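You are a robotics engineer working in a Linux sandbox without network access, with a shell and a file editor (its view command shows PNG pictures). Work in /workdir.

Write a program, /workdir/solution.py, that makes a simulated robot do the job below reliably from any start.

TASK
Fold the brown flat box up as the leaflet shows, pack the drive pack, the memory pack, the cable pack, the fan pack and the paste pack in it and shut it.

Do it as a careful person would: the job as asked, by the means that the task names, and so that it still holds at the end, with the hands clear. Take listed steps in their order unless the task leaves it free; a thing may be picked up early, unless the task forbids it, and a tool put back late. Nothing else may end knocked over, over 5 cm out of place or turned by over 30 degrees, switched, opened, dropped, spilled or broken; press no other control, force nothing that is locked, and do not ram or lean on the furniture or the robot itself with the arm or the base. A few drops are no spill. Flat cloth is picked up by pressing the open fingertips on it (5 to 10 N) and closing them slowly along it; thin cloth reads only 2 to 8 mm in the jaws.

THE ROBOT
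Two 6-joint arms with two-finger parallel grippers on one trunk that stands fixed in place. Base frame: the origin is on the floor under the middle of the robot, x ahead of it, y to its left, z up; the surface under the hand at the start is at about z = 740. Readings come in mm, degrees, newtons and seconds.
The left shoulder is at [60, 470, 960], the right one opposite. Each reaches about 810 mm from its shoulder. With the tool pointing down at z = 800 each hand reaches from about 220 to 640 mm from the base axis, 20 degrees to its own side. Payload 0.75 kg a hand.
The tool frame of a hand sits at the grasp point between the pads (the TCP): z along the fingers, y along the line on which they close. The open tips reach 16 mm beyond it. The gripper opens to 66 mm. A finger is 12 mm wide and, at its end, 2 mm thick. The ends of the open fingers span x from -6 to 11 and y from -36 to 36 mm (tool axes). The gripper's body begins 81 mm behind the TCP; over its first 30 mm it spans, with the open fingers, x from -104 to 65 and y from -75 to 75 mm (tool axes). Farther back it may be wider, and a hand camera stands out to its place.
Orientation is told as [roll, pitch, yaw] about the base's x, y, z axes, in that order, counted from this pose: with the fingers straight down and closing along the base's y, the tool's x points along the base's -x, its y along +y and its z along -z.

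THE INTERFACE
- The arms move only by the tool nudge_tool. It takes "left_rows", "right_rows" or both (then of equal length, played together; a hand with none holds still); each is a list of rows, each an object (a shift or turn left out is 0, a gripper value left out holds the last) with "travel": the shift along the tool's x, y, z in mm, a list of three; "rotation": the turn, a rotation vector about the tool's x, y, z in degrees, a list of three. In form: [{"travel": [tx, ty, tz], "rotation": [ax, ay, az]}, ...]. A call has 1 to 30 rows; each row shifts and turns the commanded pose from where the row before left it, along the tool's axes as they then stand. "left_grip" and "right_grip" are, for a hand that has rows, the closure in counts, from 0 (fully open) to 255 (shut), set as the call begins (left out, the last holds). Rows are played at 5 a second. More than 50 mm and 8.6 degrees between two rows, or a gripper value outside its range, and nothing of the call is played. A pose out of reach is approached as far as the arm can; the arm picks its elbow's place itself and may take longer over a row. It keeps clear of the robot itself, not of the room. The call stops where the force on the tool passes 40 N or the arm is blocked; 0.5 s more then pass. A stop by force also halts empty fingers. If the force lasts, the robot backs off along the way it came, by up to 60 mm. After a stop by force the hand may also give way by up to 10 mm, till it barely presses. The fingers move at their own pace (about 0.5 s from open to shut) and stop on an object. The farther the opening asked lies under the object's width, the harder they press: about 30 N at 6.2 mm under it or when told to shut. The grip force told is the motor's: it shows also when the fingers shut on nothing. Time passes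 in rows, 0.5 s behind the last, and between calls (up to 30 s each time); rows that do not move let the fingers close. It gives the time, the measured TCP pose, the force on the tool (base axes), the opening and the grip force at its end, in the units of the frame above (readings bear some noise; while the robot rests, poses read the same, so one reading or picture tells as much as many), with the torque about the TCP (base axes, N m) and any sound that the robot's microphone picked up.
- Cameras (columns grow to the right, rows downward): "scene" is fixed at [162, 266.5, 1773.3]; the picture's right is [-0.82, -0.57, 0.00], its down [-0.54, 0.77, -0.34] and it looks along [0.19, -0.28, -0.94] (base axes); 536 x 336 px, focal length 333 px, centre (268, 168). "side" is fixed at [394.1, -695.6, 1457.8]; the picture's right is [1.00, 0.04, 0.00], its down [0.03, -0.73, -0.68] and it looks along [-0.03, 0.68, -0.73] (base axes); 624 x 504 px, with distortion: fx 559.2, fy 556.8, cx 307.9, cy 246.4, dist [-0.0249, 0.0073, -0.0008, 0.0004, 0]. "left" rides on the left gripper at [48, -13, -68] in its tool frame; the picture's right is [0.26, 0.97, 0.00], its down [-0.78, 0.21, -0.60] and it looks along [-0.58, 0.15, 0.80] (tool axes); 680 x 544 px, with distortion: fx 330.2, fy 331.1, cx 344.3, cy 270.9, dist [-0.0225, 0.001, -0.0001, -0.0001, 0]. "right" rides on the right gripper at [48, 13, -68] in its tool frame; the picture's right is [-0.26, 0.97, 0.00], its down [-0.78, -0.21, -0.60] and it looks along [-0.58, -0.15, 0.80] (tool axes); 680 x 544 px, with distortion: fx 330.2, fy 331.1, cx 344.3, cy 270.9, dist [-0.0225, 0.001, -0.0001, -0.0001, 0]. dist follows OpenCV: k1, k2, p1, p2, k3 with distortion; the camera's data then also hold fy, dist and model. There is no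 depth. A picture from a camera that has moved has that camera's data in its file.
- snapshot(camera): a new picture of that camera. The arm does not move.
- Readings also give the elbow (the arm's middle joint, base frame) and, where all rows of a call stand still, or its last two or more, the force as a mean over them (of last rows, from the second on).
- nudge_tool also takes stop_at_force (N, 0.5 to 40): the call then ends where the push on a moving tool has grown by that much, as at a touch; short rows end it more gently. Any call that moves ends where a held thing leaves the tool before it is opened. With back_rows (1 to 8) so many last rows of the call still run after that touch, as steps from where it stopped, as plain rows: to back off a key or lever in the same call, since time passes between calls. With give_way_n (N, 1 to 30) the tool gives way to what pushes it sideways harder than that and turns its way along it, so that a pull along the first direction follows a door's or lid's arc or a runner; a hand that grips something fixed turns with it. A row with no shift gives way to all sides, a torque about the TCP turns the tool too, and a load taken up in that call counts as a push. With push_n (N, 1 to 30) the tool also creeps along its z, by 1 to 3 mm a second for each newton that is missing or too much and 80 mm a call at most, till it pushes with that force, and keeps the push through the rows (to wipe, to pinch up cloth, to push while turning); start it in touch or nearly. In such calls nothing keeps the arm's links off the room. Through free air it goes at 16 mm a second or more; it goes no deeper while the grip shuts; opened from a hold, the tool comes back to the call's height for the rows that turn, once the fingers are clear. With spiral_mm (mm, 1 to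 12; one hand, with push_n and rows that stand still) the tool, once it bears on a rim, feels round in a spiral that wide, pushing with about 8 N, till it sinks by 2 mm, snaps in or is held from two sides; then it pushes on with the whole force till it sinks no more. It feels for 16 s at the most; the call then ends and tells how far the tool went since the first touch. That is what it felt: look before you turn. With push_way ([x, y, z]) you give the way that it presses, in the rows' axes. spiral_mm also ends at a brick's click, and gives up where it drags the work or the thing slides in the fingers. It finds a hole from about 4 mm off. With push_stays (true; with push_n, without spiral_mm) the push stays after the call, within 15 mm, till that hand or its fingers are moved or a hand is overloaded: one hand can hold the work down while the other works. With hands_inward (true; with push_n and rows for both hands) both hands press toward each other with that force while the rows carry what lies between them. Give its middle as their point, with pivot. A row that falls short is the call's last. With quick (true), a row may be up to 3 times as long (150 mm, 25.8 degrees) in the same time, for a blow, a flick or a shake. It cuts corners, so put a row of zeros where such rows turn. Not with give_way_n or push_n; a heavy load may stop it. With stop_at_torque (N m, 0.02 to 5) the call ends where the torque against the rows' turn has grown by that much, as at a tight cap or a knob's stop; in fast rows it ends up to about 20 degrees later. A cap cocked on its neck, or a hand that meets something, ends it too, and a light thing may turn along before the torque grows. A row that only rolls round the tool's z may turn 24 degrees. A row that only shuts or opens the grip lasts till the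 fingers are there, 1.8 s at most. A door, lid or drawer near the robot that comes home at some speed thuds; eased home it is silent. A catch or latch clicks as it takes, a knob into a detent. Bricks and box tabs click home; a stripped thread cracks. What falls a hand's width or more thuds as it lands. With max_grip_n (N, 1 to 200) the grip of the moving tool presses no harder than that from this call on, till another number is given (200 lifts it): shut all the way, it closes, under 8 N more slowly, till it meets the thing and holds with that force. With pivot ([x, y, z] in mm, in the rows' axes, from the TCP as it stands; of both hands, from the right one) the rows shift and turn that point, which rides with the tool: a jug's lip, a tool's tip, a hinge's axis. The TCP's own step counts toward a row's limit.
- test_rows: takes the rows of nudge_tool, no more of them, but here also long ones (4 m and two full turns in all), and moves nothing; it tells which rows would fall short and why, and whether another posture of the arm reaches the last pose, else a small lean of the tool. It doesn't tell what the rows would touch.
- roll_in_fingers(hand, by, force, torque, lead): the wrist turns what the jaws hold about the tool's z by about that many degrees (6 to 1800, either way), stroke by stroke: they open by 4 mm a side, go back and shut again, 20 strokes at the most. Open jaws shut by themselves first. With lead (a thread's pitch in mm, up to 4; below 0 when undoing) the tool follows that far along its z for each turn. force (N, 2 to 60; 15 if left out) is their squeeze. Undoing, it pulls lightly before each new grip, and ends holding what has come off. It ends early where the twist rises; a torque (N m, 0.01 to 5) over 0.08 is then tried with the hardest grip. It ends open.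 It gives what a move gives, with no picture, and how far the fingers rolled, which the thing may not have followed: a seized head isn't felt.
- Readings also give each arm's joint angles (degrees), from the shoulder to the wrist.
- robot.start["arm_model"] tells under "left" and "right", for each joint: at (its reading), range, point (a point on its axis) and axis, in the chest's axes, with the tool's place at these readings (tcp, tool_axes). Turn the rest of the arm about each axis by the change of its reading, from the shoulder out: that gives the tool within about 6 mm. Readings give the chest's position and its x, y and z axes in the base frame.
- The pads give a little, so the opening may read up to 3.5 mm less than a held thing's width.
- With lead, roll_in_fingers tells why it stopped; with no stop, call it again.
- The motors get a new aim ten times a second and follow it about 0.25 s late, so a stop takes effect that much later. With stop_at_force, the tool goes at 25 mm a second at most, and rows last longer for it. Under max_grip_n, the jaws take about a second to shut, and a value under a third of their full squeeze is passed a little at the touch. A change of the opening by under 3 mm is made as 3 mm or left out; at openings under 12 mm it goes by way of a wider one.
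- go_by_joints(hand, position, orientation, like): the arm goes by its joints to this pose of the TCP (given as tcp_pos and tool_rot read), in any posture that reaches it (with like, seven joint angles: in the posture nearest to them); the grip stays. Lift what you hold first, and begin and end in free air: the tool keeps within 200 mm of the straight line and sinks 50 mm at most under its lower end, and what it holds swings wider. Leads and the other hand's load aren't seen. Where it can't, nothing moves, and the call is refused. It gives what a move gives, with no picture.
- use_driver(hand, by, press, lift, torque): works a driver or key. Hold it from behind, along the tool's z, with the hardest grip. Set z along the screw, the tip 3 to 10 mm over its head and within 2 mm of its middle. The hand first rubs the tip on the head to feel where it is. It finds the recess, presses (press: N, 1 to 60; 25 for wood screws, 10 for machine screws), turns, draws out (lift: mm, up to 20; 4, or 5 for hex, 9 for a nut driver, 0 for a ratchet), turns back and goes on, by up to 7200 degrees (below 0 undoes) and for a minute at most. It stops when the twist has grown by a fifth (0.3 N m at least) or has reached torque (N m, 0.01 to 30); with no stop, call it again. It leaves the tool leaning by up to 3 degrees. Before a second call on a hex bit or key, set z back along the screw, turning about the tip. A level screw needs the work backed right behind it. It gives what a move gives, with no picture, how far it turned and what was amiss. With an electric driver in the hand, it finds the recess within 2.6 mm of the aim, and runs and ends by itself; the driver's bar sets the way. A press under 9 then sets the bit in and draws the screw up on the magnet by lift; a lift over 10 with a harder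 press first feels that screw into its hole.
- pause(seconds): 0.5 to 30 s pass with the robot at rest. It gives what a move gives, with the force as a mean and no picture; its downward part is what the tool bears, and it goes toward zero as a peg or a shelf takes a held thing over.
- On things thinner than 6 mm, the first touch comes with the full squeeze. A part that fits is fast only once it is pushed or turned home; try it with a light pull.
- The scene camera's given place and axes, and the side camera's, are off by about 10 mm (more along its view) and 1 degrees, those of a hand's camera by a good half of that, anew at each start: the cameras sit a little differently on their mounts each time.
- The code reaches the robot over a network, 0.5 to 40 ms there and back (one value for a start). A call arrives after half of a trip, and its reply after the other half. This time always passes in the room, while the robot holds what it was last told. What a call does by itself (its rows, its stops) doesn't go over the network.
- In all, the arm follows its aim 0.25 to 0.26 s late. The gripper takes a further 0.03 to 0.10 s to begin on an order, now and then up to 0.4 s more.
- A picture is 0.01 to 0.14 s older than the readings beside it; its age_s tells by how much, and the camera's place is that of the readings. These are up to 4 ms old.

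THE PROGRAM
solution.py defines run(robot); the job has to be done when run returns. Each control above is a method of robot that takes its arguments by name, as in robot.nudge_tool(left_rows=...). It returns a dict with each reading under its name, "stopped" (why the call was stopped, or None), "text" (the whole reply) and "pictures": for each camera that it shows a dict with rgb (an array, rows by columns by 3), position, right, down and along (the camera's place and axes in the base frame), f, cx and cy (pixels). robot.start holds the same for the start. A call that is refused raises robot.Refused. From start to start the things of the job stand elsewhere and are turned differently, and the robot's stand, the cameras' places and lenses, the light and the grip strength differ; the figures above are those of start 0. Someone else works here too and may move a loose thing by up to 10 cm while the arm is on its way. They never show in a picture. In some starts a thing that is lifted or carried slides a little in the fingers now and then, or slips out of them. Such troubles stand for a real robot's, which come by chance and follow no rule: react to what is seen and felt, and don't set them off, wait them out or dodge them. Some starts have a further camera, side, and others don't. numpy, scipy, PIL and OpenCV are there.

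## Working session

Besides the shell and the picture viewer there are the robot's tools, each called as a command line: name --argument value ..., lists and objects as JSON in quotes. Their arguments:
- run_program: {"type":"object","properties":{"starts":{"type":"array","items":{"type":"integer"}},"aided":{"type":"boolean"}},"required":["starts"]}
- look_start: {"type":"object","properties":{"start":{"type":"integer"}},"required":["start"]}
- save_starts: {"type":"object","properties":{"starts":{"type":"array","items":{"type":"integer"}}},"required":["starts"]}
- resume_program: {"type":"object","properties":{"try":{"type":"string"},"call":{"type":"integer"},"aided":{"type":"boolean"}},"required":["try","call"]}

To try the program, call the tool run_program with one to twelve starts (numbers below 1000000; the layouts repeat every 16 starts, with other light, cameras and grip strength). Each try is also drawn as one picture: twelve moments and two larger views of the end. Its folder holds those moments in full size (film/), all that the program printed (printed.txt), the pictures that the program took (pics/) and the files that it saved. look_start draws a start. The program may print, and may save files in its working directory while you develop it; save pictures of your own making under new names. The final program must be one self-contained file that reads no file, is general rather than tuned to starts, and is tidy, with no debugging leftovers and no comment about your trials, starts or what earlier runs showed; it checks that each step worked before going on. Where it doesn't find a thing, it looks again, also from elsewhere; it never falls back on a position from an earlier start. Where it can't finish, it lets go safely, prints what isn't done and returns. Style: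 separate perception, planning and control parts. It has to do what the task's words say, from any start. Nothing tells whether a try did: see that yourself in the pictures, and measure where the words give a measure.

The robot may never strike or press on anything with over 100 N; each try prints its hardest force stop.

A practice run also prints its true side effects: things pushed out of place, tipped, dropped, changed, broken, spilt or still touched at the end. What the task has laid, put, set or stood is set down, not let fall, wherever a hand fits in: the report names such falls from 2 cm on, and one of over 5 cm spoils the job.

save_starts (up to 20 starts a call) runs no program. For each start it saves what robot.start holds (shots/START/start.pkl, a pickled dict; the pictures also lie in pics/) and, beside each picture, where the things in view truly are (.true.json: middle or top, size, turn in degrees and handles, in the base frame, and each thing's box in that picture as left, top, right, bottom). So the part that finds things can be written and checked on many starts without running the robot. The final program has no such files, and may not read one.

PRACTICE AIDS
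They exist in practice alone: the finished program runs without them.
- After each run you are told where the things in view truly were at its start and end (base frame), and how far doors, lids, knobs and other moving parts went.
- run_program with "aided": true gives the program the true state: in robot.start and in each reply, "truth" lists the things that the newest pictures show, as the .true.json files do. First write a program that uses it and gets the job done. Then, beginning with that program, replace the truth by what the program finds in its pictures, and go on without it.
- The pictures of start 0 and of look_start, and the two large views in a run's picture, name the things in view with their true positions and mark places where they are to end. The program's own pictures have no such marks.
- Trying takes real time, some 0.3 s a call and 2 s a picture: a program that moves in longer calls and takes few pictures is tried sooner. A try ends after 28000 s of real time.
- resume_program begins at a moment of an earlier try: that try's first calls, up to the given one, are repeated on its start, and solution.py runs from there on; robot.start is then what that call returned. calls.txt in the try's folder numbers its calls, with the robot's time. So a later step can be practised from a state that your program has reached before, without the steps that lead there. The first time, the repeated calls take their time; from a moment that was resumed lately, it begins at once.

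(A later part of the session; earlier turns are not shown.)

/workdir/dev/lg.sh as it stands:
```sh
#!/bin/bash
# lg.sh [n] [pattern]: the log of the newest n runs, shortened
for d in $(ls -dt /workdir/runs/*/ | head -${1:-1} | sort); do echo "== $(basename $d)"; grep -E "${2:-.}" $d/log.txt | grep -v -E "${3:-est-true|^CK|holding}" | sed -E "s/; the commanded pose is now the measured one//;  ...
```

```bash
cd /workdir; cat src/c_steps.py
```

```text
# ---- plans for the folding steps

TIPPED = 50.0                     # how far the blank is tipped over a pinned panel
# Tipping it by a finger under its edge: its angle, the hand's tilt, the finger's depth and its push.
REGRIP = [(3.5, 9, 13, 2), (4, 9, 13, 5), (13, 12, 14, 5), (24, 20, 18, 4), (36, 27, 24, 2.5), (TIPPED - 2, 30, 26, 2)]
# A crease springs back to about two thirds of these angles.
OVERFOLD = {"side": 149.0, "front ear": 146.0, "back ear": 160.0, "wing": 156.0}
LEANS = range(-30, 31, 10)


def offsets(name):
    return [along for along in (0, -28, 28, -55, 55) if abs(along) < HALF_WIDTH[kind(name)]]


def working_hands(plans):
    """The hands that may hold while one of these plans is worked."""
    return sorted({other_hand(plan.hand) for plan in plans})


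def far_side(scene):
    return "side+" if cos(scene.place[2]) > 0 else "side-"


def plan_tipping(scene, name):
    """Pin this flat side, tip the blank up over it by the edge of its twin, then pinch the twin and set it down."""
    space = Space(scene, without=family(twin(name)))
    pivot = space.hinge(name) @ turn(Z, 180)
    length = LENGTH[kind(name)]
    span = np.linalg.norm((space.hinge(twin(name)) - pivot)[:3, 3])
    plans = []
    for hand, along, lean, flip in itertools.product(HANDS, offsets(name), range(-20, 21, 10), (1, -1)):
        scoop = Scoop(along, lean, flip)
        poses = [scoop.at(pivot, span + length + 7, 0, above) for above in (75, 0)]
        poses += [scoop.at(pivot, span + length, angle, 0, tilt) for angle, tilt in ((TIPPED - 4, 6), (TIPPED, 30))]
        poses += [scoop.at(pivot @ rigid(X * span), length - 25, 90, above, 0, 0) for above in (0, 70)]
        stiff = abs(np.dot(unit((poses[1][:3, 3] - SHOULDER[hand]) * [1, 1, 0]), pivot[:3, 0]))
        plans.append(Plan(hand, poses, 0.5 * abs(lean) + 0.04 * abs(along) + 15 * stiff, scoop=scoop, span=span))
    plans = space.fitting(plans)
    raised = Space(scene, pivot @ turn(Y, -TIPPED - 4) @ inverse(pivot) @ space.frame, {name: TIPPED + 4})
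    points = [apply(pivot, (-22, along, CARD / 2)) for along in offsets(name)]
    spots = [(point, 0.1 * abs(apply(inverse(space.frame), point)[1] - 30)) for point in points]
    return paired(plans, raised.fitting(pressing_plans(working_hands(plans), spots)),
                  lambda plan, hold: 0.15 * abs(apply(inverse(pivot), hold.point)[1] - plan.scoop.along))


def plan_sweep(scene, name):
    """Fold a side or a wing over with one finger, the other hand pressing beside it."""
    space = Space(scene, without=family(name))
    hinge, length = space.hinge(name), LENGTH[kind(name)]
    plans = []
    for hand, along, lean, flip in itertools.product(HANDS, offsets(name), LEANS, (1, -1)):
        scoop = Scoop(along, lean, flip)
        poses = [scoop.at(hinge, length + beyond, angle, above) for beyond, angle, above in
                 ((6, 0, 75), (6, 0, 0), (0, 45, 0), (-12, 90, 0), (-12, OVERFOLD[kind(name)], 0), (-4, 50, 50))]
        plans.append(Plan(hand, poses, 0.3 * abs(lean) + 0.04 * abs(along), scoop=scoop))
    plans = space.fitting(plans)
    spots = [(apply(hinge, (-depth, along, CARD / 2)), 0.08 * depth) for depth in (65, 90, 115)
             for along in np.linspace(-1, 1, 5) * (75 if kind(name) == "wing" else 60)]
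    return paired(plans, Space(scene).fitting(pressing_plans(working_hands(plans), spots)),
                  lambda plan, hold: 0.1 * abs(apply(inverse(hinge), hold.point)[1] - plan.scoop.along))


def plan_ear(scene, name):
    """Sweep an ear inward with the shut fingers, the other hand holding its side."""
    side = PANELS[name][0]
    space = Space(scene, without=[name, side])
    corner, first = np.sign(SLABS[name].mean(0) * [1, 1, 0]), max(space.angles[name] - 15, min(space.angles[name], 0))
    wanted = space.frame[:3, :3] @ unit(corner * [-1, 1, 0]) * 0.27
    plans = []
    for hand, (lean, way), heading in itertools.product(
            HANDS, [(0, 0)] + list(itertools.product((15, 28), range(0, 360, 30))), range(0, 360, 90)):
        top = np.array([sin(lean) * cos(way), sin(lean) * sin(way), cos(lean)])
        if np.dot(top, wanted) >= 0:
            axes = facing(np.zeros(3), -top, heading + heading_of(space.frame) + 45)[:3, :3]
            start, end = against_ear(space, name, first, axes, 8), against_ear(space, name, 76, axes)
            sweep = [against_ear(space, name, angle, axes) for angle in (50, 100, OVERFOLD[kind(name)])]
            plans.append(Plan(hand, [moved(start, Z * 65), start, *sweep, moved(end, Z * 65)],
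                              30 * np.linalg.norm(top[:2] - wanted[:2]), 0.0, axes=axes, first=first))
    plans, whole = space.fitting(plans), Space(scene)
    return paired(plans, whole.fitting(pinching_plans(working_hands(plans), whole, [side, "front"])))


LIFT = 45.0                       # how far the box is lifted for a finger to get under it
RIDGE = rigid((-3.0, 0.0, 55.0))                  # from the front wall's crease to its top, when it stands
# The inner finger's way: radius and angle about the crease, then about the ridge with the hand's tilt, opening and push.
FRONT_SWEEP = [(88, 22), (88, 45), (88, 70), (90, 90)]
ROLL = [(37, 118, 40, 25, 6), (36, 150, 40, 50, 7), (36, 180, 32, 50, 7), (37, 208, 15, 39, 6), (36, 225, 2, 31, 6)]


def plan_front(scene):
    """Get under the front panels while the other hand lifts the box, raise them and roll them over."""
    space = Space(scene, without=family("front") + ["front ear+", "front ear-"])
    hinge = space.hinge("front")
    plans = []
    for hand, along, lean, flip in itertools.product(HANDS, (0, -25, 25), range(-20, 21, 10), (1, -1)):
        scoop = Scoop(along, lean, flip, -1)
        poses = [scoop.at(hinge, 135, 0, above, 40, 0) for above in (75, 8)] + [scoop.at(hinge, 88, 70, 0, 40, 0)]
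        poses += [scoop.at(hinge @ RIDGE, radius, angle, 0, *grip) for radius, angle, *grip, _ in ROLL[1::3]]
        poses += [scoop.at(hinge, 14, 100, above, 0, 12) for above in (0, 70)]
        plans.append(Plan(hand, poses, 0.4 * abs(lean) + 0.05 * abs(along), 20.0, scoop=scoop))
    plans, whole = space.fitting(plans), Space(scene)
    return paired(plans, whole.fitting(pinching_plans(working_hands(plans), whole, SIDES)),
                  lambda plan, hold: 1.5 * max(0, 87 - scene.angles[twin(hold.wall)]))


TIPPING = {"wing": (45.0, 22.0), "flap": (16.0, 26.0)}     # the tray's tilt, and the angle at which the panel is pinched
PINCH_FOLD = 108.0                # how far it is folded then; the flap is left at that, so that it grips the front wall
BITE = 27.0                       # how far a panel goes in between the fingers


def tipped(space, name, share=1.0):
    """The box's frame when it is tipped over its far edge, so that a wing or the flap leaves the table."""
    if name == "flap":
        reach = FLAP_V + WALL_V + CARD / 2
    else:
        reach = WING_U + max(SIDE_U + CARD / 2, WING_U + LENGTH["wing"] * cos(space.angles[twin(name)]))
    hinge = space.hinge(name)
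    return turn(hinge[:3, 1], -share * TIPPING[kind(name)][0], apply(hinge, (-reach, 0, -CARD / 2))) @ space.frame


def pinching_panel(space, name, scoop, angle, share=0.0):
    """The pose that has a wing or the flap in its fingers, folded by this angle, with the box tipped by that share."""
    hinge = tipped(space, name, share) @ inverse(space.frame) @ space.hinge(name)
    return scoop.at(hinge, LENGTH[kind(name)] - BITE, angle, 0, 90 - angle, 0)


def front_holds(scene, plans, later=lambda pinch: []):
    """The pinches on the front wall that go with these plans, and from which the hand can also take some later poses."""
    whole, bare = Space(scene), Space(scene, without=list(PANELS))
    holds = whole.fitting(pinching_plans(working_hands(plans), whole, ["front"], 20 if scene.packed else 30))
    for hold in holds:
        poses = later(hold.poses[0])
        hold.room = min(hold.room, ROOMY, *(bare.room(hold.hand, pose, 20.0) for pose in poses))
        hold.poses += poses
    return [hold for hold in holds if hold.room > 0]


def plan_lid_panel(scene, name):
    """Pinch a wing or the flap while the other hand tips the tray, set its crease down and fold it over."""
    space, plans = Space(scene, None, {"back": 0, "lid": 0}, without=[name]), []
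    for hand, along, lean, flip in itertools.product(HANDS, offsets(name), LEANS, (1, -1)):
        scoop = Scoop(along, lean, flip)
        pinch = pinching_panel(space, name, scoop, TIPPING[kind(name)][1], 1.0)
        poses = [backed(pinch, 65), pinch] + [pinching_panel(space, name, scoop, angle) for angle in (90, PINCH_FOLD)]
        plans.append(Plan(hand, poses, 0.3 * abs(lean) + 0.04 * abs(along), 20.0, scoop=scoop, start_opening=WIDEST))
    plans, tipping = space.fitting(plans), tipped(space, name) @ inverse(space.frame)
    return paired(plans, front_holds(scene, plans, lambda pinch: [tipping @ pinch]))


# The way of the fingertips on the lid's outer face: the back wall's angle, the lid's, and how far from its crease.
RAISING = [(16, 4, 135), (35, 8, 125), (55, 9, 115), (75, 9, 110), (88, 12, 105)]
CLOSING = RAISING[:4] + [(90, 14, 96), (90, 30, 90), (90, 44, 88)]
AJAR = (90, 64, 85)
TUCKING = [(67, 96), (68, 102), (70, 104), (72, 104), (75, 104), (79, 104)]       # the lid's angle and the flap's
STRADDLE = 45.0                   # the opening that takes the lid's front corner
LID_CREASE = np.array([0.0, WALL_V, 55.0])


def lid_panels(frame, back, lid, flap=0.0):
    return fold(frame, {**dict.fromkeys(CREASES, 0.0), "back": back, "lid": lid, "flap": flap})


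def on_lid(frame, axes, back, lid, radius, along=0.0):
    """The pose with the fingertips on the lid's outer face, and the way in which they push it."""
    panel = lid_panels(frame, back, lid)["lid"]
    reach = ((STICK[:4] - TIP) @ axes.T @ panel[:3, 2]).max()
    return rigid(apply(panel, (along, LID_V + radius, -reach)) - axes @ TIP, axes), panel[:3, 2]


def under_lid(frame, axes, beyond):
    """The pose with the fingertips low over the table, so far beyond the end of the flat lid."""
    return rigid(apply(frame, (0, FLAP_V + beyond, 15)) - axes @ TIP, axes)


def on_flap(lid, flap, radius=25.0):
    """A point on the flap's outer face, in the box's frame."""
    return apply(lid_panels(np.eye(4), 90, lid, flap)["flap"], (0, FLAP_V + radius, 0))


def astride_lid(frame, scoop, lid, point):
    """The pose with one fingertip at this point before the flap and the other on the lid."""
    below = np.dot(LID_CREASE - point, (0, cos(lid), sin(lid))) + CARD / 2
    tilt = math.degrees(math.asin(below / STRADDLE)) - (90 - lid)
    axes = rotation(X * tilt) @ aligned(rotation(Y * scoop.lean) @ -Z, -Y * scoop.flip)
    return frame @ rigid(point + X * scoop.along + Z * 4.5 * abs(sin(scoop.lean)) - axes @ scoop.contact(STRADDLE), axes)


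def behind_box(frame, axes, along):
    """The pose with the shut fingertips on the table and the fingers against the back wall."""
    corners = (STICK - TIP) @ axes.T @ frame[:3, :3]
    height = -corners[:, 2].min()
    reach = -corners[corners[:, 2] + height < 58, 1].min()
    return rigid(apply(frame, (along, WALL_V + reach, height)) - axes @ TIP, axes)


def plan_tuck(scene, plan):
    """How the holding hand takes the lid over from the pushing hand, which then backs the box."""
    frame = scene.frame
    pusher, hand = on_lid(frame, plan.axes, *AJAR)[0], plan.hold.hand
    space, tucks = Space(scene, without=list(PANELS)), []
    for along, lean, flip in itertools.product((0, -25, 25, -45, 45), LEANS, (1, -1)):
        scoop = Scoop(along, lean, flip)
        poses = [astride_lid(frame, scoop, lid, on_flap(lid, flap)) for lid, flap in ((66, 55), (79, 110))]
        poses += [astride_lid(frame, scoop, 91, np.array([0, -WALL_V, 64]))]
        tucks.append(Plan(hand, [plan.hold.poses[-1], *poses], 0.2 * abs(lean) + 0.05 * abs(along), STRADDLE, scoop=scoop))
    tuck = space.best(tucks, balls(plan.hand, pusher, solve(plan.hand, pusher), 0.0)[FINGERS:])
    if tuck is None:
        return None
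    stops = []
    for tilt, lean in itertools.product((4, 12), LEANS):
        upright = frame[:3, :3] @ rotation(Y * lean) @ (0, -sin(tilt), -cos(tilt))
        stop = behind_box(frame, aligned(upright, plan.axes[:, 1]), tuck.scoop.along)
        stops.append(Plan(plan.hand, [pusher, moved(stop, Z * 70), stop], 0.2 * abs(lean) + 0.3 * tilt, 0.0))
    tuck.stop = space.best(stops, tuck.balls[len(tuck.balls) // 4:])
    return tuck.stop and tuck


def behind_lid(frame, axes):
    """The pose in which the shut fingers wait behind the half-raised lid."""
    return moved(on_lid(frame, axes, *RAISING[0])[0], frame[:3, 1] * 45 + Z * 10)


def from_under_lid(frame, pinch):
    """The poses by which a hand that pinches the front wall gets out from under the lid."""
    out = backed(pinch, 45)
    return [out, moved(out, frame[:3, 1] * -70 + Z * 25), moved(out, frame[:3, 1] * -70 + Z * 90)]


def pushing_plans(space, way):
    """The fitting plans for shut fingers that lean toward the tray and follow way(axes)."""
    plans = []
    for hand, tilt, swing, roll in itertools.product(HANDS, (36, 46), range(-45, 46, 15), (0, 90, 180, 270)):
        axes = space.frame[:3, :3] @ rotation(Z * swing) @ aligned((0, -sin(tilt), -cos(tilt)), X) @ rotation(Z * roll)
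        plans.append(Plan(hand, way(axes), 0.15 * abs(swing) + 0.3 * (46 - tilt), 0.0, axes=axes))
    return space.fitting(plans)


def plan_raising(scene):
    """One hand gets under the lid while the other tips the tray, and raises it with the back wall."""
    space = Space(scene, without=family("back"))
    frame, tipping = space.frame, tipped(space, "flap") @ inverse(space.frame)

    def way(axes):
        start = under_lid(frame, axes, 50)
        return [moved(start, Z * 70), start, *(on_lid(frame, axes, *step)[0] for step in RAISING[2::2]), behind_lid(frame, axes)]

    plans = pushing_plans(space, way)
    return paired(plans, front_holds(scene, plans, lambda pinch: [tipping @ pinch]))


def plan_shutting(scene):
    """One hand pushes the lid over while the other, leaning out of its way, holds the tray and then tucks the flap in."""
    space = Space(scene, without=family("back"))
    frame = space.frame
    plans = pushing_plans(space, lambda axes: [behind_lid(frame, axes), on_lid(frame, axes, *CLOSING[4])[0]])
    plans = [plan for plan in plans if space.room(plan.hand, on_lid(frame, plan.axes, *AJAR)[0], 0.0) > 0]
    covered = Space(scene, None, dict(zip(("back", "lid"), CLOSING[-1])), without=set(PANELS) - set(family("back")))
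    holds = front_holds(scene, plans, lambda pinch: from_under_lid(frame, pinch))
    for hold in holds:
        hold.room = min(hold.room, *(covered.room(hold.hand, pose, 18.0) for pose in hold.poses[:1] + hold.poses[2:]))
    holds = [hold for hold in holds if hold.room > 0]
    for _ in range(4):
        plan = paired(plans, holds)
        if plan is None:
            return None
        plan.tuck = plan_tuck(scene, plan)
        if plan.tuck is not None:
            return plan
        plans.remove(plan)
    return None


def box_way(start, end):
    """The moves that take the box from one place to another, bit by bit."""
    change = np.array([end[0] - start[0], end[1] - start[1], wrap(end[2] - start[2])])
    parts = 2 + int(abs(change[2]) // 15)
    return [box_frame(*(start + change * part / parts)) @ inverse(box_frame(*start)) for part in range(parts + 1)]


def plan_carry(scene, place):
    """Take the box by a standing wall and draw it to this place."""
    space, plans = Space(scene), []
    for plan in space.fitting(pinching_plans(HANDS, space, ("side+", "side-", "front"), 22 if scene.packed else 30)):
        way = [move @ plan.poses[0] for move in box_way(scene.place, place)]
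        plans.append(Plan(plan.hand, [*way, moved(way[-1], Z * 70)], plan.penalty + ROOMY - plan.room, PINCH, hold=plan))
    return Space(scene, without=list(PANELS)).best(plans)


def plan_slide(scene, place):
    """Press on the floor and draw the box to this place. The fingers grip the card only while nearly upright."""
    space, start = Space(scene), scene.place
    change = np.array([place[0] - start[0], place[1] - start[1], wrap(place[2] - start[2])])
    frames = box_way(start, place)
    plans = []
    for hand, u, v, lean, heading in itertools.product(HANDS, (0, -35, 35), (0, -30, 30), (0, 12, 20), range(0, 360, 45)):
        point = apply(space.frame, (u, v, CARD + 4.5 * sin(lean)))
        back = rotation(Z * -change[2] / 2) @ unit((SHOULDER[hand] - point) * [1, 1, 0])
        level = np.array([cos(heading), sin(heading), 0])
        if lean == 0 or abs(np.dot(level, back)) > 0.7:
            pose = facing(point, -Z * cos(lean) - level * np.sign(np.dot(level, back)) * sin(lean), heading)
            poses = [moved(pose, Z * 75), *(frame @ pose for frame in frames), moved(frames[-1] @ pose, Z * 75)]
            plans.append(Plan(hand, poses, 0.4 * lean + 0.04 * math.hypot(u, v)))
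    fitting = [plan for plan in plans if space.fits(Plan(plan.hand, plan.poses[:2]))]
    return Space(scene, without=list(PANELS)).best(fitting)


# ---- plans for the packs

LOOKING = 105.0                   # from how far above a pack or its slot a hand looks at it


def around_pack(name, lean, flip, cant=0.0):
    """The tool's pose in a pack's frame with the pack between its fingertips; leaning keeps the pads flat on it."""
    axes = rotation(Y * cant) @ aligned(rotation(X * lean) @ -Z, X * flip)
    height = 9.5 + 3 * abs(sin(lean)) + PACKS[name][0] / 2 * abs(sin(cant))
    return rigid(Z * height - axes @ (TIP - 5 * Z), axes)


def turned_alike(name, frame):
    """The frames in which a pack would lie just the same."""
    return [frame @ turn(Z, yaw) for yaw in range(0, 360, 90 if PACKS[name][0] == PACKS[name][1] else 180)]


def room_in_tray(frame, pose, opening):
    """How far the fingers stay from the tray's walls; outside the tray they have room enough."""
    corners = apply(inverse(frame) @ pose, STICK + np.sign(STICK) * Y * opening / 2)
    if np.abs(corners[0, :2]).max() > 104:
        return ROOMY
    u, v, _ = corners[corners[:, 2] < 56].T
    return min(105 - np.abs(u).max(), v.min() + 80, 88 - v.max())


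def plan_setting(space, name, hand, held, targets):
    """Set a held pack down in one of these frames."""
    plans = []
    for frame in (frame for target in targets for frame in turned_alike(name, target)):
        pose = frame @ held
        room = room_in_tray(space.frame, pose, PACKS[name][0] + 6)
        if room > 0:
            plans.append(Plan(hand, [moved(pose, Z * LOOKING), pose], max(4 - room, 0), None, frame=frame))
    return space.best(plans)


def plan_picking(scene, name, targets, hands=HANDS):
    """Take a pack so that the same hand can set it down in one of these frames."""
    space, plans = Space(scene, without=[name]), []
    for hand, frame, lean, cant, spare in itertools.product(
            hands, turned_alike(name, scene.loose[name]), range(-40, 41, 10), (0, -12, 12), (20, 10)):
        pose = frame @ around_pack(name, lean, 1, cant)
        held = moved(around_pack(name, lean, 1), Z * PACKS[name][0] / 2 * abs(sin(cant)))
        look = moved(pose, Z * LOOKING) @ rigid(X * 20)
        plans.append(Plan(hand, [look, moved(pose, Z * 40), pose], 0.15 * abs(lean) + abs(cant) + 20 - spare,
                          min(PACKS[name][0] + spare, WIDEST), held=held, lean=lean))
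    best, settings = None, {}
    for plan in sorted(plans, key=lambda plan: plan.penalty):
        if best is not None and 2 * ROOMY - plan.penalty <= best.worth:
            break
        if space.fits(plan):
            if (plan.hand, plan.lean) not in settings:
                settings[plan.hand, plan.lean] = plan_setting(space, name, plan.hand, plan.held, targets)
            setting = settings[plan.hand, plan.lean]
            if setting is not None and (best is None or plan.score + setting.score > best.worth):
                best, plan.worth = plan, plan.score + setting.score
    return best


def plan_packing(scene, name, frame):
    """Take a pack that lies in this frame to its slot."""
    supposed = scene.supposing()
    supposed.loose = {**scene.loose, name: frame}
    return plan_picking(supposed, name, [slot(scene.frame, name)])


def footprints(scene, places):
    """Where the box covers the table at these places and on its way between them."""
    flat = np.vstack([apply(pose, SURFACE[name]) for name, pose in scene.panels.items()])
    points = [flat]
    for start, end in zip([scene.place, *places], places):
        there = box_frame(*start) @ inverse(scene.frame)
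        points += [apply(move @ there, flat) for move in box_way(start, end)]
    return cKDTree(np.vstack(points)[:, :2])


def clearance(points, name, frame):
    return points.query(apply(frame, pack_points(name))[:, :2])[0].min()


def free_spots(scene, name, places):
    """Frames on the bare table where a pack is out of the way of the box at these places, the nearest first."""
    box, here = footprints(scene, places), scene.loose[name][:3, 3]
    things, bare = cKDTree(scene.obstacles([name])[:, :2]), cKDTree(scene.bare)
    spots = []
    for hand, x, y in itertools.product(HANDS, range(270, 640, 25), range(0, 560, 25)):
        point = np.array([x, -y * MIRROR[hand], TABLE])
        way = point - SHOULDER[hand]
        frame = box_frame(*point[:2], math.degrees(math.atan2(way[1], way[0])) + 90)
        if 250 < np.linalg.norm(way[:2]) < 600 and clearance(box, name, frame) > 45 and clearance(things, name, frame) > 32:
            around = apply(frame, pack_points(name) * [1.5, 1.3, 0])[:, :2]
            spots.append((np.linalg.norm(point - here) + 1000 * np.mean(bare.query(around)[0] > 6), frame))
    return [frame for _, frame in sorted(spots, key=by_score)]


# ---- where the box should lie, and what is to be done to it next

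HOME = np.array([418.0, -45.0, 7.0])              # here both arms reach all round it, if its lid points to the left
PACKING = np.array([400.0, -5.0, 7.0])            # and here both reach into it


def mirrored(scene, place):
    """A place meant for a box whose lid points to the left, for the box as it really lies."""
    x, y, yaw = place
    return np.array([x, y, yaw] if cos(scene.place[2]) > 0 else [x, -y, 180 - yaw], float)


def crowding(scene, place):
    """How far the box would reach into the leaflet or under the robot's stand at this place."""
    points = np.vstack([apply(pose, EDGES[name][0]) for name, pose in fold(box_frame(*place), scene.angles).items()])
    depth = PLATFORM_X + 12 - points[:, 0].min()
    if scene.leaflet is not None:
        x, y, _ = apply(inverse(scene.leaflet), points).T
        depth = max(depth, np.minimum(x + 6, 216 - np.abs(y)).max())
    return max(depth, 0.0)


def distance_between(first, second):
    return math.hypot(*(first[:2] - second[:2])) + 3 * abs(wrap(first[2] - second[2]))


def choose_place(scene, planners, enough, near, shunned):
    """A place near the given one where the box is clear of the room and these planners all do well."""
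    grid = itertools.product((400, 418, 436), (-120, -95, -70, -45, -20, 5, 30, 55), (-28, -21, -14, -7, 0, 7, 14, 21, 28))
    costs = []
    for place in (mirrored(scene, place) for place in grid):
        if all(distance_between(place, other) > 35 for other in shunned):
            costs.append((0.04 * distance_between(place, near) + 0.5 * crowding(scene, place), place))
    best, best_score = None, -np.inf
    for cost, place in sorted(costs, key=by_score)[:70]:
        if enough - cost <= best_score:
            break
        score = enough - cost
        for planner, angles in planners:
            supposed = scene.supposing(place, angles)
            supposed.loose = {}
            plan = planner(supposed)
            score = min(score, -np.inf if plan is None else plan.worth - cost)
            if score <= best_score:
                break
        else:
            best, best_score = place, score
    return best


def packing_place(scene, names):
    """A place for the box at which the hands can pack all these packs, or else the first of them; or None."""
    planners = [(functools.partial(plan_packing, name=name, frame=scene.loose[name]), {})
                for name in names if name in scene.loose]
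    for wanted in (planners, planners[:1]):
        place = choose_place(scene, wanted, 26.0, mirrored(scene, PACKING), [scene.place])
        if place is not None:
            return place
    return None


def viewing_pose(space, hand, target):
    """A pose from which a hand's camera looks at this point, from the side of its shoulder."""
    plans = []
    for swing, distance, height in itertools.product((0, -22, 22, -44, 44), (190, 235, 150), (165, 210, 260)):
        way = rotation(Z * swing) @ unit((target - SHOULDER[hand]) * [1, 1, 0])
        pose = facing(target - way * distance + Z * height, way * 0.12 - Z, math.degrees(math.atan2(way[1], way[0])))
        plans.append(Plan(hand, [pose], 0.1 * abs(swing) + 0.05 * abs(distance - 190) + 0.06 * (height - 165)))
    best = space.best(plans)
    return parked(hand) if best is None else best.poses[0]


def way_out(hand, pose):
    """Poses by which a hand leaves the box: back along its fingers, then up, as far as it can reach."""
    back = backed(pose, 35)
    poses = [back, moved(back, Z * max(20.0, TABLE + 150 - back[2, 3]))]
    return [pose] + [later for later in poses if solve(hand, later) is not None]


class Step:
    """Something to be done to the box: how it is planned, and the name of the job's method that does it."""

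    def __init__(self, scene, title, planner, action, name=None, enough=16.0, doubtful=None):
        self.title, self.action, self.enough = title, action, enough
        self.arguments = () if name is None else (name,)
        self.planner = lambda scene: planner(scene, *self.arguments)
        self.doubtful = doubtful or self.arguments            # the creases that may stand anyhow afterward
        # What the box is moved for, if it must be: planners with the angles that they meet, their worth, a place.
        self.wishes = [(self.planner, {})], enough + 6, scene.place if enough < 10 else mirrored(scene, HOME)


def next_fold(scene, locked):
    """The next step in folding the box up, by how its panels stand; None when it is ready to be packed."""
    angles, far = scene.angles, far_side(scene)
    if not locked:
        if angles[twin(far)] < 14:
            step = Step(scene, "bending the sides", plan_tipping, "tip", far, 6.0, SIDES)
            step.wishes[0].extend((functools.partial(plan_sweep, name=name), {far: 23, twin(far): 48}) for name in SIDES)
            return step
        for name in (far, twin(far)):
            if angles[name] < 70:
                return Step(scene, "raising " + name, plan_sweep, "sweep", name, 5.0)
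    for name, least in (("front ear+", 62), ("front ear-", 62), ("back ear+", 85), ("back ear-", 85)):
        if angles[name] < least and angles["back"] < 18 and (kind(name) == "back ear" or not locked):
            return Step(scene, "folding " + name, plan_ear, "fold_ear", name, 14.0)
    if not locked:
        return Step(scene, "rolling the front wall", plan_front, "fold_front", doubtful=list(LOCKED))
    if angles["back"] < 18:
        for name, least in (("flap", 40), ("wing+", 20), ("wing-", 20)):
            if angles[name] < least:
                return Step(scene, "bending " + name, plan_lid_panel, "fold_lid_panel", name)
            if name != "flap" and angles[name] < 85:
                return Step(scene, "raising " + name, plan_sweep, "sweep", name, 8.0)
        return Step(scene, "raising the lid", plan_raising, "raise_lid", doubtful=list(SHUT))
    return None


def shutting_step(scene):
    return Step(scene, "shutting the lid", plan_shutting, "shut_lid", doubtful=list(SHUT))


def is_shut(scene):
    """Whether the lid's front edge lies down on the front wall, with the flap inside."""
    poses = fold(np.eye(4), scene.angles)
    edge, tip = apply(poses["lid"], (0, FLAP_V, 0)), apply(poses["flap"], (0, FLAP_V + LENGTH["flap"], 0))
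    return edge[2] < 66 and tip[1] > -WALL_V
```

```bash
cd /workdir; ls runs/059_start4 | head -50; ls runs/059_start4/film
```

```text
calls.txt
ck_09.pkl
ck_10.pkl
ck_11.pkl
ck_12.pkl
ck_13.pkl
ck_14.pkl
ck_15.pkl
ck_16.pkl
ck_17.pkl
ck_18.pkl
ck_19.pkl
ck_20.pkl
ck_21.pkl
ck_22.pkl
ck_23.pkl
ck_24.pkl
ck_25.pkl
d_0225_above.pkl
d_0228_held.pkl
d_0274_survey.pkl
d_0277_above.pkl
d_0282_held.pkl
d_0298_survey.pkl
d_0301_above.pkl
d_0304_held.pkl
d_0320_survey.pkl
d_0323_above.pkl
d_0330_held.pkl
d_0342_survey.pkl
d_0345_above.pkl
d_0351_held.pkl
d_0367_survey.pkl
d_0380_survey.pkl
d_0383_above.pkl
d_0390_held.pkl
d_0402_survey.pkl
d_0405_above.pkl
d_0411_held.pkl
d_0426_survey.pkl
d_0440_over.pkl
d_0461_survey.pkl
d_0474_over.pkl
d_0496_over.pkl
d_0519_over.pkl
d_0541_over.pkl
d_0551_survey.pkl
d_0569_survey.pkl
d_0574_above.pkl
d_0581_held.pkl
00_371s.png
01_413s.png
02_440s.png
03_493s.png
04_528s.png
05_567s.png
06_623s.png
07_657s.png
08_705s.png
09_825s.png
10_872s.png
11_937s.png
```

```bash
cd /workdir; cat src/c_plan.py; W=200 dev/lg.sh 1 'shut|rocked|low|dragged|pressed|!!' | head -40; ls runs/059_start4/*.png; ls runs/*.png | tail -2
```

```text
# ============================================================ planning

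PLATFORM_X, PLATFORM_Z = 180.0, 833.0             # the front and top of the robot's stand
STRETCHED = 28.0                                  # the elbow's angle from which on the arm presses well
PINCH = 44.0                                      # the opening with which a hand comes down over a wall
ROOMY = 20.0                                      # more room than this is of no use
# Balls (x, y, z, radius) that cover the gripper's body, and one finger of the shut hand.
BODY_BALLS = np.array([(x, y, z, 6) for x in (-30, 22) for y in (-69, 69) for z in (-86, -104)]
                      + [(52, y, -88, 16) for y in (-13, 13)] + [(-84, 0, -118, 30), (-50, 0, -125, 22)]
                      + [(-8, y, -97, 22) for y in (-40, 0, 40)] + [(0, 0, -145, 38), (0, 0, -195, 38)], float)
FINGER_BALLS = np.array([(4, 1, 11, 5), (3, 3, 0, 8), (2, 6, -16, 12), (-2, 9, -36, 16), (-8, 8, -58, 20)], float)
FINGERS = 2 * len(FINGER_BALLS)
# Corners of the two shut fingers, from their tips back.
STICK = np.array([(x, side * (2 + 0.4 * depth), 16 - depth) for depth in range(0, 60, 8) for side in (1, -1)
                  for x in (-1 - 0.37 * depth, 9 + 0.21 * depth)])


def balls(hand, pose, joints, opening=WIDEST):
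    """Rows of centre and radius for balls round the fingers, the gripper and the forearm."""
    _, _, points = forward(hand, joints)
    finger = FINGER_BALLS + [0, (opening or 0) / 2, 0, 0]
    own = np.vstack([finger, finger * [1, -1, 1, 1], BODY_BALLS])
    forearm = [(*(points[3] + share * (points[2] - points[3])), 36) for share in (0.2, 0.4, 0.6, 0.8)]
    return np.vstack([np.column_stack([apply(pose, own[:, :3]), own[:, 3]]), forearm])


def gap(first, second):
    return (cdist(first[:, :3], second[:, :3]) - first[:, 3:] - second[:, 3]).min()


def other_hand(hand):
    return HANDS[hand == "left"]


def tool_pose(point, along, across, at=TIP):
    """The pose with the tool's point `at` on `point`, its fingers pointing `along` and closing `across`."""
    axes = aligned(along, np.asarray(across, float))
    return rigid(np.asarray(point, float) - axes @ at, axes)


def facing(point, along, heading):
    """The pose with the fingertips at `point` and the hand's camera looking toward a compass heading."""
    return tool_pose(point, along, (-sin(heading), cos(heading), 0))


def moved(pose, shift):
    return rigid(shift) @ pose


def backed(pose, distance):
    """The pose drawn back along the fingers."""
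    return pose @ rigid((0, 0, -distance))


def parked(hand):
    side = -MIRROR[hand]
    return facing((290, 400 * side, TABLE + 230), -Z, -50 * side)


def joint_path(hand, start, end, count):
    """Poses on the way with the joints turning evenly, lifted to be no lower than the straight line."""
    first, last = solve(hand, start), solve(hand, end)
    poses = []
    for share in np.arange(1, count) / count:
        pose = forward(hand, first + share * (last - first))[0]
        lifted = moved(pose, Z * max(0.0, start[2, 3] + share * (end[2, 3] - start[2, 3]) - pose[2, 3]))
        poses.append(pose if solve(hand, lifted) is None else lifted)
    return poses + [end]


class Plan:
    """Poses that a hand is to pass through, how much they are disliked, and the choices that led to them."""

    def __init__(self, hand, poses, penalty=0.0, opening=WIDEST, **choices):
        self.hand, self.poses, self.penalty, self.opening = hand, poses, penalty, opening
        self.room = None
        vars(self).update(choices)

    @property
    def score(self):
        return self.room - self.penalty

    def balls(self):
        return np.vstack([balls(self.hand, pose, solve(self.hand, pose), self.opening) for pose in self.poses])


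def required(plan):
    if plan is None:
        raise Failed("there is no room for the hands")
    return plan


class Space:
    """Where the hands may be: within reach, and clear of the table, the stand, standing things and each other."""

    def __init__(self, scene, frame=None, angles=None, without=()):
        self.scene = scene
        self.frame = scene.frame if frame is None else frame
        self.angles = {**scene.angles, **(angles or {})}
        self.panels = fold(self.frame, self.angles)
        points = np.vstack([apply(self.panels[name], SURFACE[name]) for name in PANELS if name not in without]
                           + [scene.obstacles(without)])
        points = points[points[:, 2] > TABLE + 9]
        self.things = cKDTree(points) if len(points) else None

    def hinge(self, name):
        return hinge_frame(self.panels[PANELS[name][0]], name)

    def room(self, hand, pose, opening=WIDEST, other=None):
        """The least margin (about mm) that this pose leaves; with no opening given, the fingers may touch things."""
        joints = solve(hand, pose)
        if joints is None:
            return -100.0
        readings = joints - self.scene.joint_errors(hand)
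        margin = 2 * min((readings - JOINT_RANGE[0]).min(), (JOINT_RANGE[1] - readings).min())
        margin = min(margin, 0.8 * (joints[2] - STRETCHED))
        if margin < 0:
            return margin
        own = balls(hand, pose, joints, opening)
        if hand in self.scene.carried:
            own = np.vstack([own, [*apply(pose, TIP), 50]])
        table = (own[FINGERS:, 2] - own[FINGERS:, 3]).min() - TABLE - 4
        stand = (np.maximum(own[:, 0] - PLATFORM_X, own[:, 2] - PLATFORM_Z) - own[:, 3]).min() - 16
        margin = min(margin, 3 * table, stand)
        if self.things is not None:
            checked = own[FINGERS:] if opening is None else own
            margin = min(margin, 2 * ((self.things.query(checked[:, :3])[0] - checked[:, 3]).min() - 3))
        return margin if other is None else min(margin, gap(own, other) - 20)

    def fits(self, plan, other=None):
        plan.room = ROOMY
        for pose in plan.poses:
            plan.room = min(plan.room, self.room(plan.hand, pose, plan.opening, other))
            if plan.room < 0:
                return False
        wrists = np.array([solve(plan.hand, pose)[3:] for pose in plan.poses])
        return np.abs(np.diff(wrists, axis=0)).max(initial=0) < 120

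    def best(self, plans, other=None):
        """The plan with the most room for its penalty, or None if none fits."""
        best = None
        for plan in sorted(plans, key=lambda plan: plan.penalty):
            if best is not None and ROOMY - plan.penalty <= best.score:
                break
            if self.fits(plan, other) and (best is None or plan.score > best.score):
                best = plan
        return best

    def fitting(self, plans):
        return sorted(filter(self.fits, plans), key=lambda plan: -plan.score)

    def route(self, starts, ends, openings):
        """Stages {hand: pose} by which the hands get to their ends through free air."""
        def lifted(poses, height):
            raised = {hand: moved(pose, Z * max(0.0, TABLE + height - pose[2, 3])) for hand, pose in poses.items()}
            return {hand: pose if self.room(hand, pose) > 0 else poses[hand] for hand, pose in raised.items()}

        def least_room(stages):
            here, least = dict(starts), ROOMY
            for stage in stages:
                paths = {hand: joint_path(hand, here[hand], stage.get(hand, here[hand]), 8) for hand in HANDS}
                for i in range(1, 7):
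                    own = {hand: balls(hand, paths[hand][i], solve(hand, paths[hand][i]), openings[hand]) for hand in HANDS}
                    least = min(least, *(self.room(hand, paths[hand][i], openings[hand], own[other_hand(hand)])
                                         for hand in stage))
                here.update(stage)
            return least

        moving = {hand: starts[hand] for hand in ends}
        routes = [[ends]] + [[lifted(moving, height), lifted(ends, height), ends] for height in (150, 220, 300)]
        halfway = {hand: joint_path(hand, starts[hand], ends[hand], 2)[0] for hand in ends}
        routes += [[lifted(moving, height), lifted(halfway, height + 60), ends] for height in (160, 230)]
        home = {hand: parked(hand) for hand in ends}
        for height in (150, 260):
            routes += [[lifted(moving, height), home, lifted(ends, height), ends]]
        rooms = []
        for stages in routes:
            rooms.append(least_room(stages))
            if rooms[-1] >= 6:
                break
        return routes[int(np.argmax(rooms))]


def paired(plans, holds, cost=lambda plan, hold: 0.0):
    """The best of these fitting plans beside which the other hand can take one of the fitting holds."""
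    best, best_score = None, -np.inf
    for plan, hold in itertools.product(plans, holds):
        penalty = plan.penalty + hold.penalty + cost(plan, hold)
        if hold.hand != plan.hand and plan.room + hold.room - penalty > best_score:
            room = gap(plan.balls, hold.balls) - 20
            score = min(plan.room, room) + min(hold.room, room) - penalty
            if room > 0 and score > best_score:
                best, best_score = (plan, hold), score
    if best is None:
        return None
    best[0].hold, best[0].worth = best[1], best_score
    return best[0]


def pressing_plans(hands, spots):
    """Ways to press the shut fingers on one of these (point, penalty), leaning back toward the shoulder."""
    plans = []
    for hand, (point, penalty), lean, swing, roll in itertools.product(
            hands, spots, (12, 25, 37, 48), (0, -25, 25, -50, 50), (0, 90, 180, 270)):
        way = rotation(Z * swing) @ unit((point - SHOULDER[hand]) * [1, 1, 0])
        axes = aligned(way * sin(lean) - Z * cos(lean), np.cross(Z, way)) @ rotation(Z * roll)
        pose = rigid(point - Z * ((STICK - TIP) @ axes[2]).min() - axes @ TIP, axes)
        plans.append(Plan(hand, [pose, moved(pose, Z * 75)], penalty + 0.15 * lean + 0.03 * abs(swing), 0.0,
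                          wall=None, point=point))
    return plans


def pinching_plans(hands, space, walls, bite=30.0):
    """Ways to take one of these walls between the fingers, if it stands."""
    plans = []
    for hand, wall, along, lean, flip in itertools.product(hands, walls, (0, -25, 25, -50, 50, -62, 62), range(-45, 46, 15), (1, -1)):
        if space.angles[wall] > 62 and abs(along) < HALF_WIDTH[kind(wall)] - 10:
            axes = aligned(rotation(Z * lean) @ -X, Z * flip)
            upright = space.hinge(wall) @ (rigid(X * -3.3) @ turn(Y, -90) if wall == "front" else turn(Y, -87))
            pose = upright @ rigid((LENGTH[kind(wall)] - bite + 5 * abs(sin(lean)), along, 0) - axes @ TIP, axes)
            plans.append(Plan(hand, [pose, moved(pose, Z * 70)], 0.08 * abs(lean) + 0.03 * abs(along), PINCH,
                              wall=wall, point=apply(pose, TIP)))
    return plans


def hinge_frame(parent_pose, name):
    """A frame amid a panel's crease: x leads into the flat panel, y along the crease, z off its inner face."""
    _, point, way, _ = PANELS[name]
    return parent_pose @ rigid((*point, CARD / 2), np.column_stack([(*way, 0), np.cross(Z, (*way, 0)), Z]))


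def hinge_force(hinge, angle, inward=0.0, onward=0.0):
    """A force toward the crease and one that folds the panel on, in the base frame."""
    return hinge[:3, :3] @ rotation(Y * -angle) @ [-inward, 0, onward]


class Scoop:
    """One finger, the outer (1) or the inner (-1), set to work on a panel whose crease is level."""

    def __init__(self, along, lean, flip, finger=1):
        self.along, self.lean, self.flip, self.finger = along, lean, flip, finger

    def contact(self, opening=WIDEST):
        return TIP + Y * self.flip * self.finger * opening / 2

    def at(self, hinge, radius, angle, above=0.0, tilt=6.0, opening=WIDEST):
        """The fingertip so far from the crease, where the panel lies when folded by this angle."""
        axes = rotation(Y * tilt) @ aligned(rotation(X * self.lean) @ -Z, X * self.flip)
        height = radius * sin(angle) + above + 4.5 * abs(sin(self.lean)) - CARD / 2
        return hinge @ rigid((radius * cos(angle), self.along, height) - axes @ self.contact(opening), axes)


def against_ear(space, name, angle, axes, clear=0.0):
    """The pose in which the shut fingers, coming from above, just touch an ear that is folded by this angle."""
    ear = hinge_frame(space.panels[PANELS[name][0]], name) @ turn(Y, -angle)
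    up = ear[:3, 1] * np.sign(ear[2, 1])
    tip = ear[:3, 3] + 42 * ear[:3, 0]
    tip += up * (TABLE + 13 - tip[2]) / up[2]
    corners = (STICK - TIP) @ axes.T
    reach = (corners[corners[:, 2] < 44] @ ear[:3, 2]).max()
    return rigid(tip - unit(ear[:3, 2] * [1, 1, 0]) * (reach + CARD / 2 + clear) - axes @ TIP, axes)
== 059_start4
 !! 237 ['stopped in row 4 (right hand): the held thing left the tool']
 !! 239 ['stopped in row 5 (right hand): the held thing left the tool']
 !! 241 ['stopped in row 3 (right hand): the held thing left the tool']
[242] low tip(r20,121° y22) F2,5 w30/1 | (419, -43,10, 0) fwall=90 innerwall=53 -bear=94 -fear=90 -side=90 +fear=90 +side=90 walltop=98
[244] shut tip(r22,105° y22) F-3,-0 w24/22 | (419, -44,10, 1) fwall=90 innerwall=66 -bear=94 -fear=90 -side=90 +fear=90 +side=90 walltop=93
[245] rocked tip(r21,102° y22) F-6,-1 w18/17 | (419, -45,10, 0) fwall=89 innerwall=76 -bear=94 -fear=90 -side=89 +fear=90 +side=90 walltop=88
[247] shut tip(r24,100° y25) F-0,3 w19/23 | (419, -45,10, 0) fwall=90 innerwall=77 -bear=94 -fear=90 -side=89 +fear=90 +side=90 walltop=86
[248] rocked tip(r25,98° y25) F-4,0 w16/15 | (419, -45,10, 0) fwall=89 innerwall=84 -bear=94 -fear=90 -side=89 +fear=90 +side=90 walltop=82
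[250] shut tip(r25,100° y26) F-5,4 w18/20 | (419, -45,10, 0) fwall=90 innerwall=82 -bear=94 -fear=92 -side=89 +fear=90 +side=90 walltop=82
[251] rocked tip(r24,96° y26) F-5,0 w15/23 | (419, -45,10, 0) fwall=89 innerwall=89 -bear=94 -fear=90 -side=88 +fear=90 +side=90 walltop=79
[253] shut tip(r24,98° y28) F-5,5 w17/21 | (419, -45,9, 0) fwall=90 innerwall=91 -bear=94 -fear=92 -side=88 +fear=90 +side=90 walltop=77
[254] rocked tip(r23,90° y27) F-5,1 w9/21 | (419, -45,10, 0) fwall=90 innerwall=110 -bear=94 -fear=90 -side=88 +fear=90 +side=90 walltop=70
[256] dragged tip(r23,89° y27) F-2,11 w9/14 | (419, -45,9, 0) fwall=90 innerwall=106 -bear=94 -fear=90 -side=88 +fear=90 +side=90 walltop=74
 !! 257 ['heard: click, click']
[260] dragged tip(r6,85° y22) F0,15 w9/14 | (419, -45,9, 0) fwall=90 innerwall=100 -bear=94 -fear=90 -side=89 +fear=90 +side=90 walltop=80
[264] pressed tip(r54,90° y20) F0,22 w0/17 | (419, -46,9, 0) fwall=90 innerwall=97 -bear=94 -fear=90 -side=89 +fear=90 +side=90 walltop=82
>> move for shutting the lid [408.8 -12. 7. ] -> [436. -45. 21.] 15.7
>> shutting the lid worth 19.4
runs/059_start4/film.pngls: cannot access 'runs/*.png': No such file or directory
```

View /workdir/runs/059_start4/film.png

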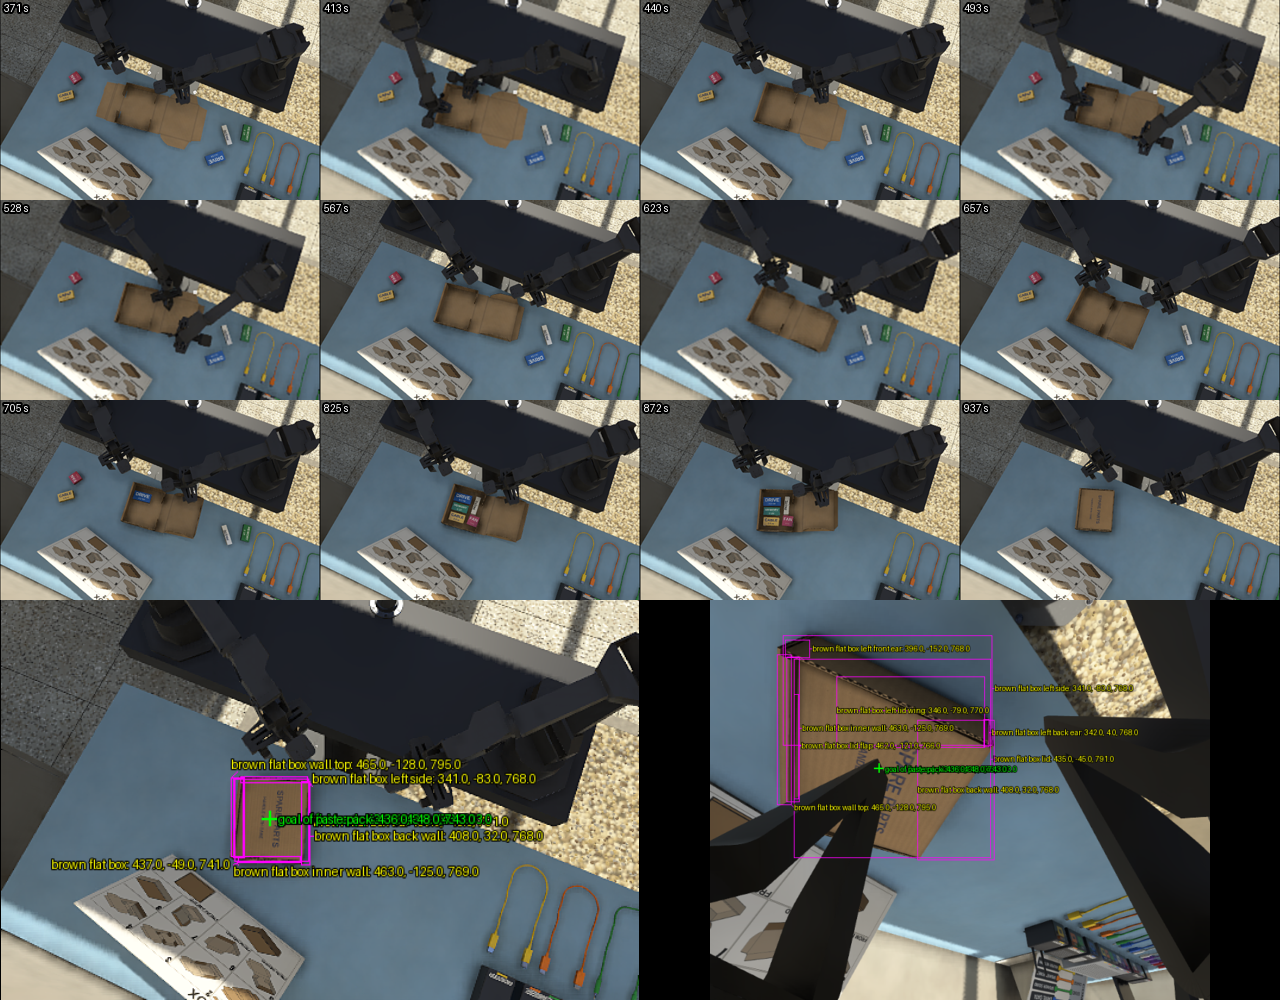

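```bash
cd /workdir; grep -E 'shut|rocked|low|dragged|pressed|heard' runs/058_start4/log.txt | sed -E 's/-bear.*walltop/ walltop/' | cut -c1-170; grep -E 'SURVEY|>>|packed|see ' runs/059_start4/log.txt | cut -c1-230
```

```text
[241] low tip(r15,134° y20) F2,6 w28/1 | (419, -43, 741, 11, 0) bwall=2 fwall=89 innerwall=59  walltop=96
[243] shut tip(r20,109° y23) F-1,-5 w22/21 | (418, -46, 744, 10, 2) bwall=2 fwall=89 innerwall=70  walltop=92
[244] rocked tip(r19,99° y23) F-4,-4 w12/22 | (418, -46, 742, 10, 0) bwall=2 fwall=89 innerwall=104  walltop=71
[247] dragged tip(r18,96° y23) F3,13 w12/14 | (418, -46, 741, 10, 0) bwall=2 fwall=90 innerwall=105  walltop=70
[251] dragged tip(r8,104° y21) F-4,18 w12/14 | (418, -46, 741, 10, 0) bwall=2 fwall=90 innerwall=106  walltop=70
[255] pressed tip(r55,92° y21) F-1,25 w0/18 | (418, -47, 741, 10, 0) bwall=2 fwall=90 innerwall=106  walltop=70
>> rolling the front wall worth 37.2
[274] t=439 SURVEY true [418. -50.   8.] was [0.4 1.1 0.2] fit [-1.4 -1.9 -0.3] front ear-=90 back ear-=94 ridge=83 side-=89 front=90 inner=97 lid=-2 back=1 | unseen ['side+', 'front ear+']
>> bending flap worth 38.9
[298] t=468 SURVEY true [418. -49.   8.] was [-4.3 -0.8 -0.5] fit [-2.3 -2.4  0.2] side-=89 back ear-=94 front ear-=90 flap=58 ridge=83 inner=97 front=90 | unseen []
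>> bending wing+ worth 37.6
[320] t=501 SURVEY true [417. -49.   9.] was [-4.8 -1.2 -0.8] fit [-2.6 -1.4  0.2] side-=89 back ear-=94 front ear-=90 flap=58 ridge=83 wing-=1 inner=96 front=90 lid=-1 | unseen ['wing+']
>> raising wing+ worth 16.5
[342] t=536 SURVEY true [417. -48.   9.] was [-2.  -0.2  0.9] fit [-3.  -1.7  0. ] side-=89 back ear-=94 front ear-=90 flap=58 ridge=83 wing-=1 inner=96 front=90 | unseen ['wing+']
>> bending wing- worth 26.8
[367] t=567 SURVEY true [420. -49.   8.] was [-4.7  1.   1.4] fit [-2.6 -1.6  0.4] side-=89 back ear-=94 wing-=59 front ear-=90 flap=58 ridge=83 inner=96 front=90 | unseen []
>> move for raising wing- [417.4 -50.6   8.4] -> [436. -70.   0.] None
[380] t=590 SURVEY true [441. -69.   0.] was [-3.3 -2.3 -0.3] fit [-2.1 -2.8 -0.5] front ear-=90 back ear-=94 wing-=59 ridge=83 front=90 side-=89 inner=96 back=1 lid=-1 | unseen []
>> raising wing- worth 14.1
[402] t=623 SURVEY true [442. -68.  -1.] was [-1.7 -4.5  0.8] fit [-2.7 -2.4  0.4] side-=89 wing-=93 front ear-=90 back ear-=94 ridge=83 inner=96 front=90 flap=58 | unseen []
>> raising the lid worth 38.9
[426] t=657 SURVEY true [444. -67.  -1.] was [-5.  -0.1  0.1] fit [-1.9 -1.9 -0.3] wing-=93 flap=58 side-=89 front ear-=90 back ear-=94 ridge=83 inner=96 front=90 | unseen ['back']
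see drive 0.9 [495.  402.9  41.5] true [498.0, 401.0, 748.0] -138.0 tilt 0
see drive 0.9 [ 386.4  -93.  -178.9] true [389.0, -92.0, 751.0] 0.0 tilt 0
packed drive [ -55.2  -25.4 -177.6] true [389.0, -92.0, 751.0] 0.0 tilt 0
>> move for memory [400. -20.   7.] -4.8
[461] t=705 SURVEY true [403. -16.   7.] was [-2.7 -3.4 -0.3] fit [-1.6 -2.3  0.2] wing-=93 flap=58 front ear-=90 back ear-=94 ridge=82 back=35 wing+=97 side-=89 | unseen []
see memory 0.9 [319.9 500.5  97.1] true [324.0, 501.0, 748.0] -83.0 tilt 0
see memory 0.8 [ 403.4  -38.8 -172.9] true [406.0, -38.0, 751.0] 6.0 tilt 0
packed memory [ -0.6 -20.6 179.9] true [406.0, -38.0, 751.0] 6.0 tilt 0
see cable 0.9 [ 508.6 -417.2   41. ] true [511.0, -416.0, 749.0] 41.0 tilt 0
see cable 0.7 [458.5 -32.4   5.6] true [462.0, -31.0, 752.0] 6.0 tilt 0
packed cable [ 57.5 -27.   -0.5] true [462.0, -31.0, 752.0] 6.0 tilt 0
see fan 0.6 [ 397.8 -422.1  -27. ] true [403.0, -420.0, 749.0] 151.0 tilt 0
see fan 0.7 [ 399.8 -420.4  -30.5] true [403.0, -420.0, 749.0] 151.0 tilt 0
see fan 0.7 [447.2  51.2 -88.6] true [451.0, 54.0, 752.0] 2.0 tilt 0
packed fan [ 55.2  57.3 -94.7] true [451.0, 54.0, 752.0] 2.0 tilt 0
see paste 0.8 [365.9 413.9 128. ] true [371.0, 415.0, 749.0] 127.0 tilt 0
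see paste 0.6 [373.1  34.3  96.4] true [376.0, 36.0, 761.0] 96.0 tilt 11
packed paste [-23.3  49.1  88. ] true [376.0, 36.0, 761.0] 96.0 tilt 11
[551] t=824 SURVEY true [411. -10.   7.] was [-3.   1.2 -0.1] fit [-2.2 -2.   0. ] wing-=93 lid=-2 flap=50 front ear-=90 back ear-=93 ridge=83 back=29 side-=89 front=90 | unseen []
>> move for shutting the lid [408.8 -12.    7. ] -> [436. -45.  21.] 15.7
[569] t=872 SURVEY true [438. -43.  21.] was [-5.1  2.7  0.3] fit [-1.6 -3.   0.2] wing-=93 flap=50 lid=-2 wing+=97 front ear-=90 back ear-=93 side-=89 back=29 ridge=83 | unseen []
>> shutting the lid worth 19.4
[613] t=937 SURVEY true [437. -49.  19.] was [-2.7  5.1  2.5] fit [-2.  -1.4  0.3] wing-=93 side-=90 back ear-=93 lid=92 front ear-=90 back=90 ridge=82 inner=97 flap=88 | unseen []
```

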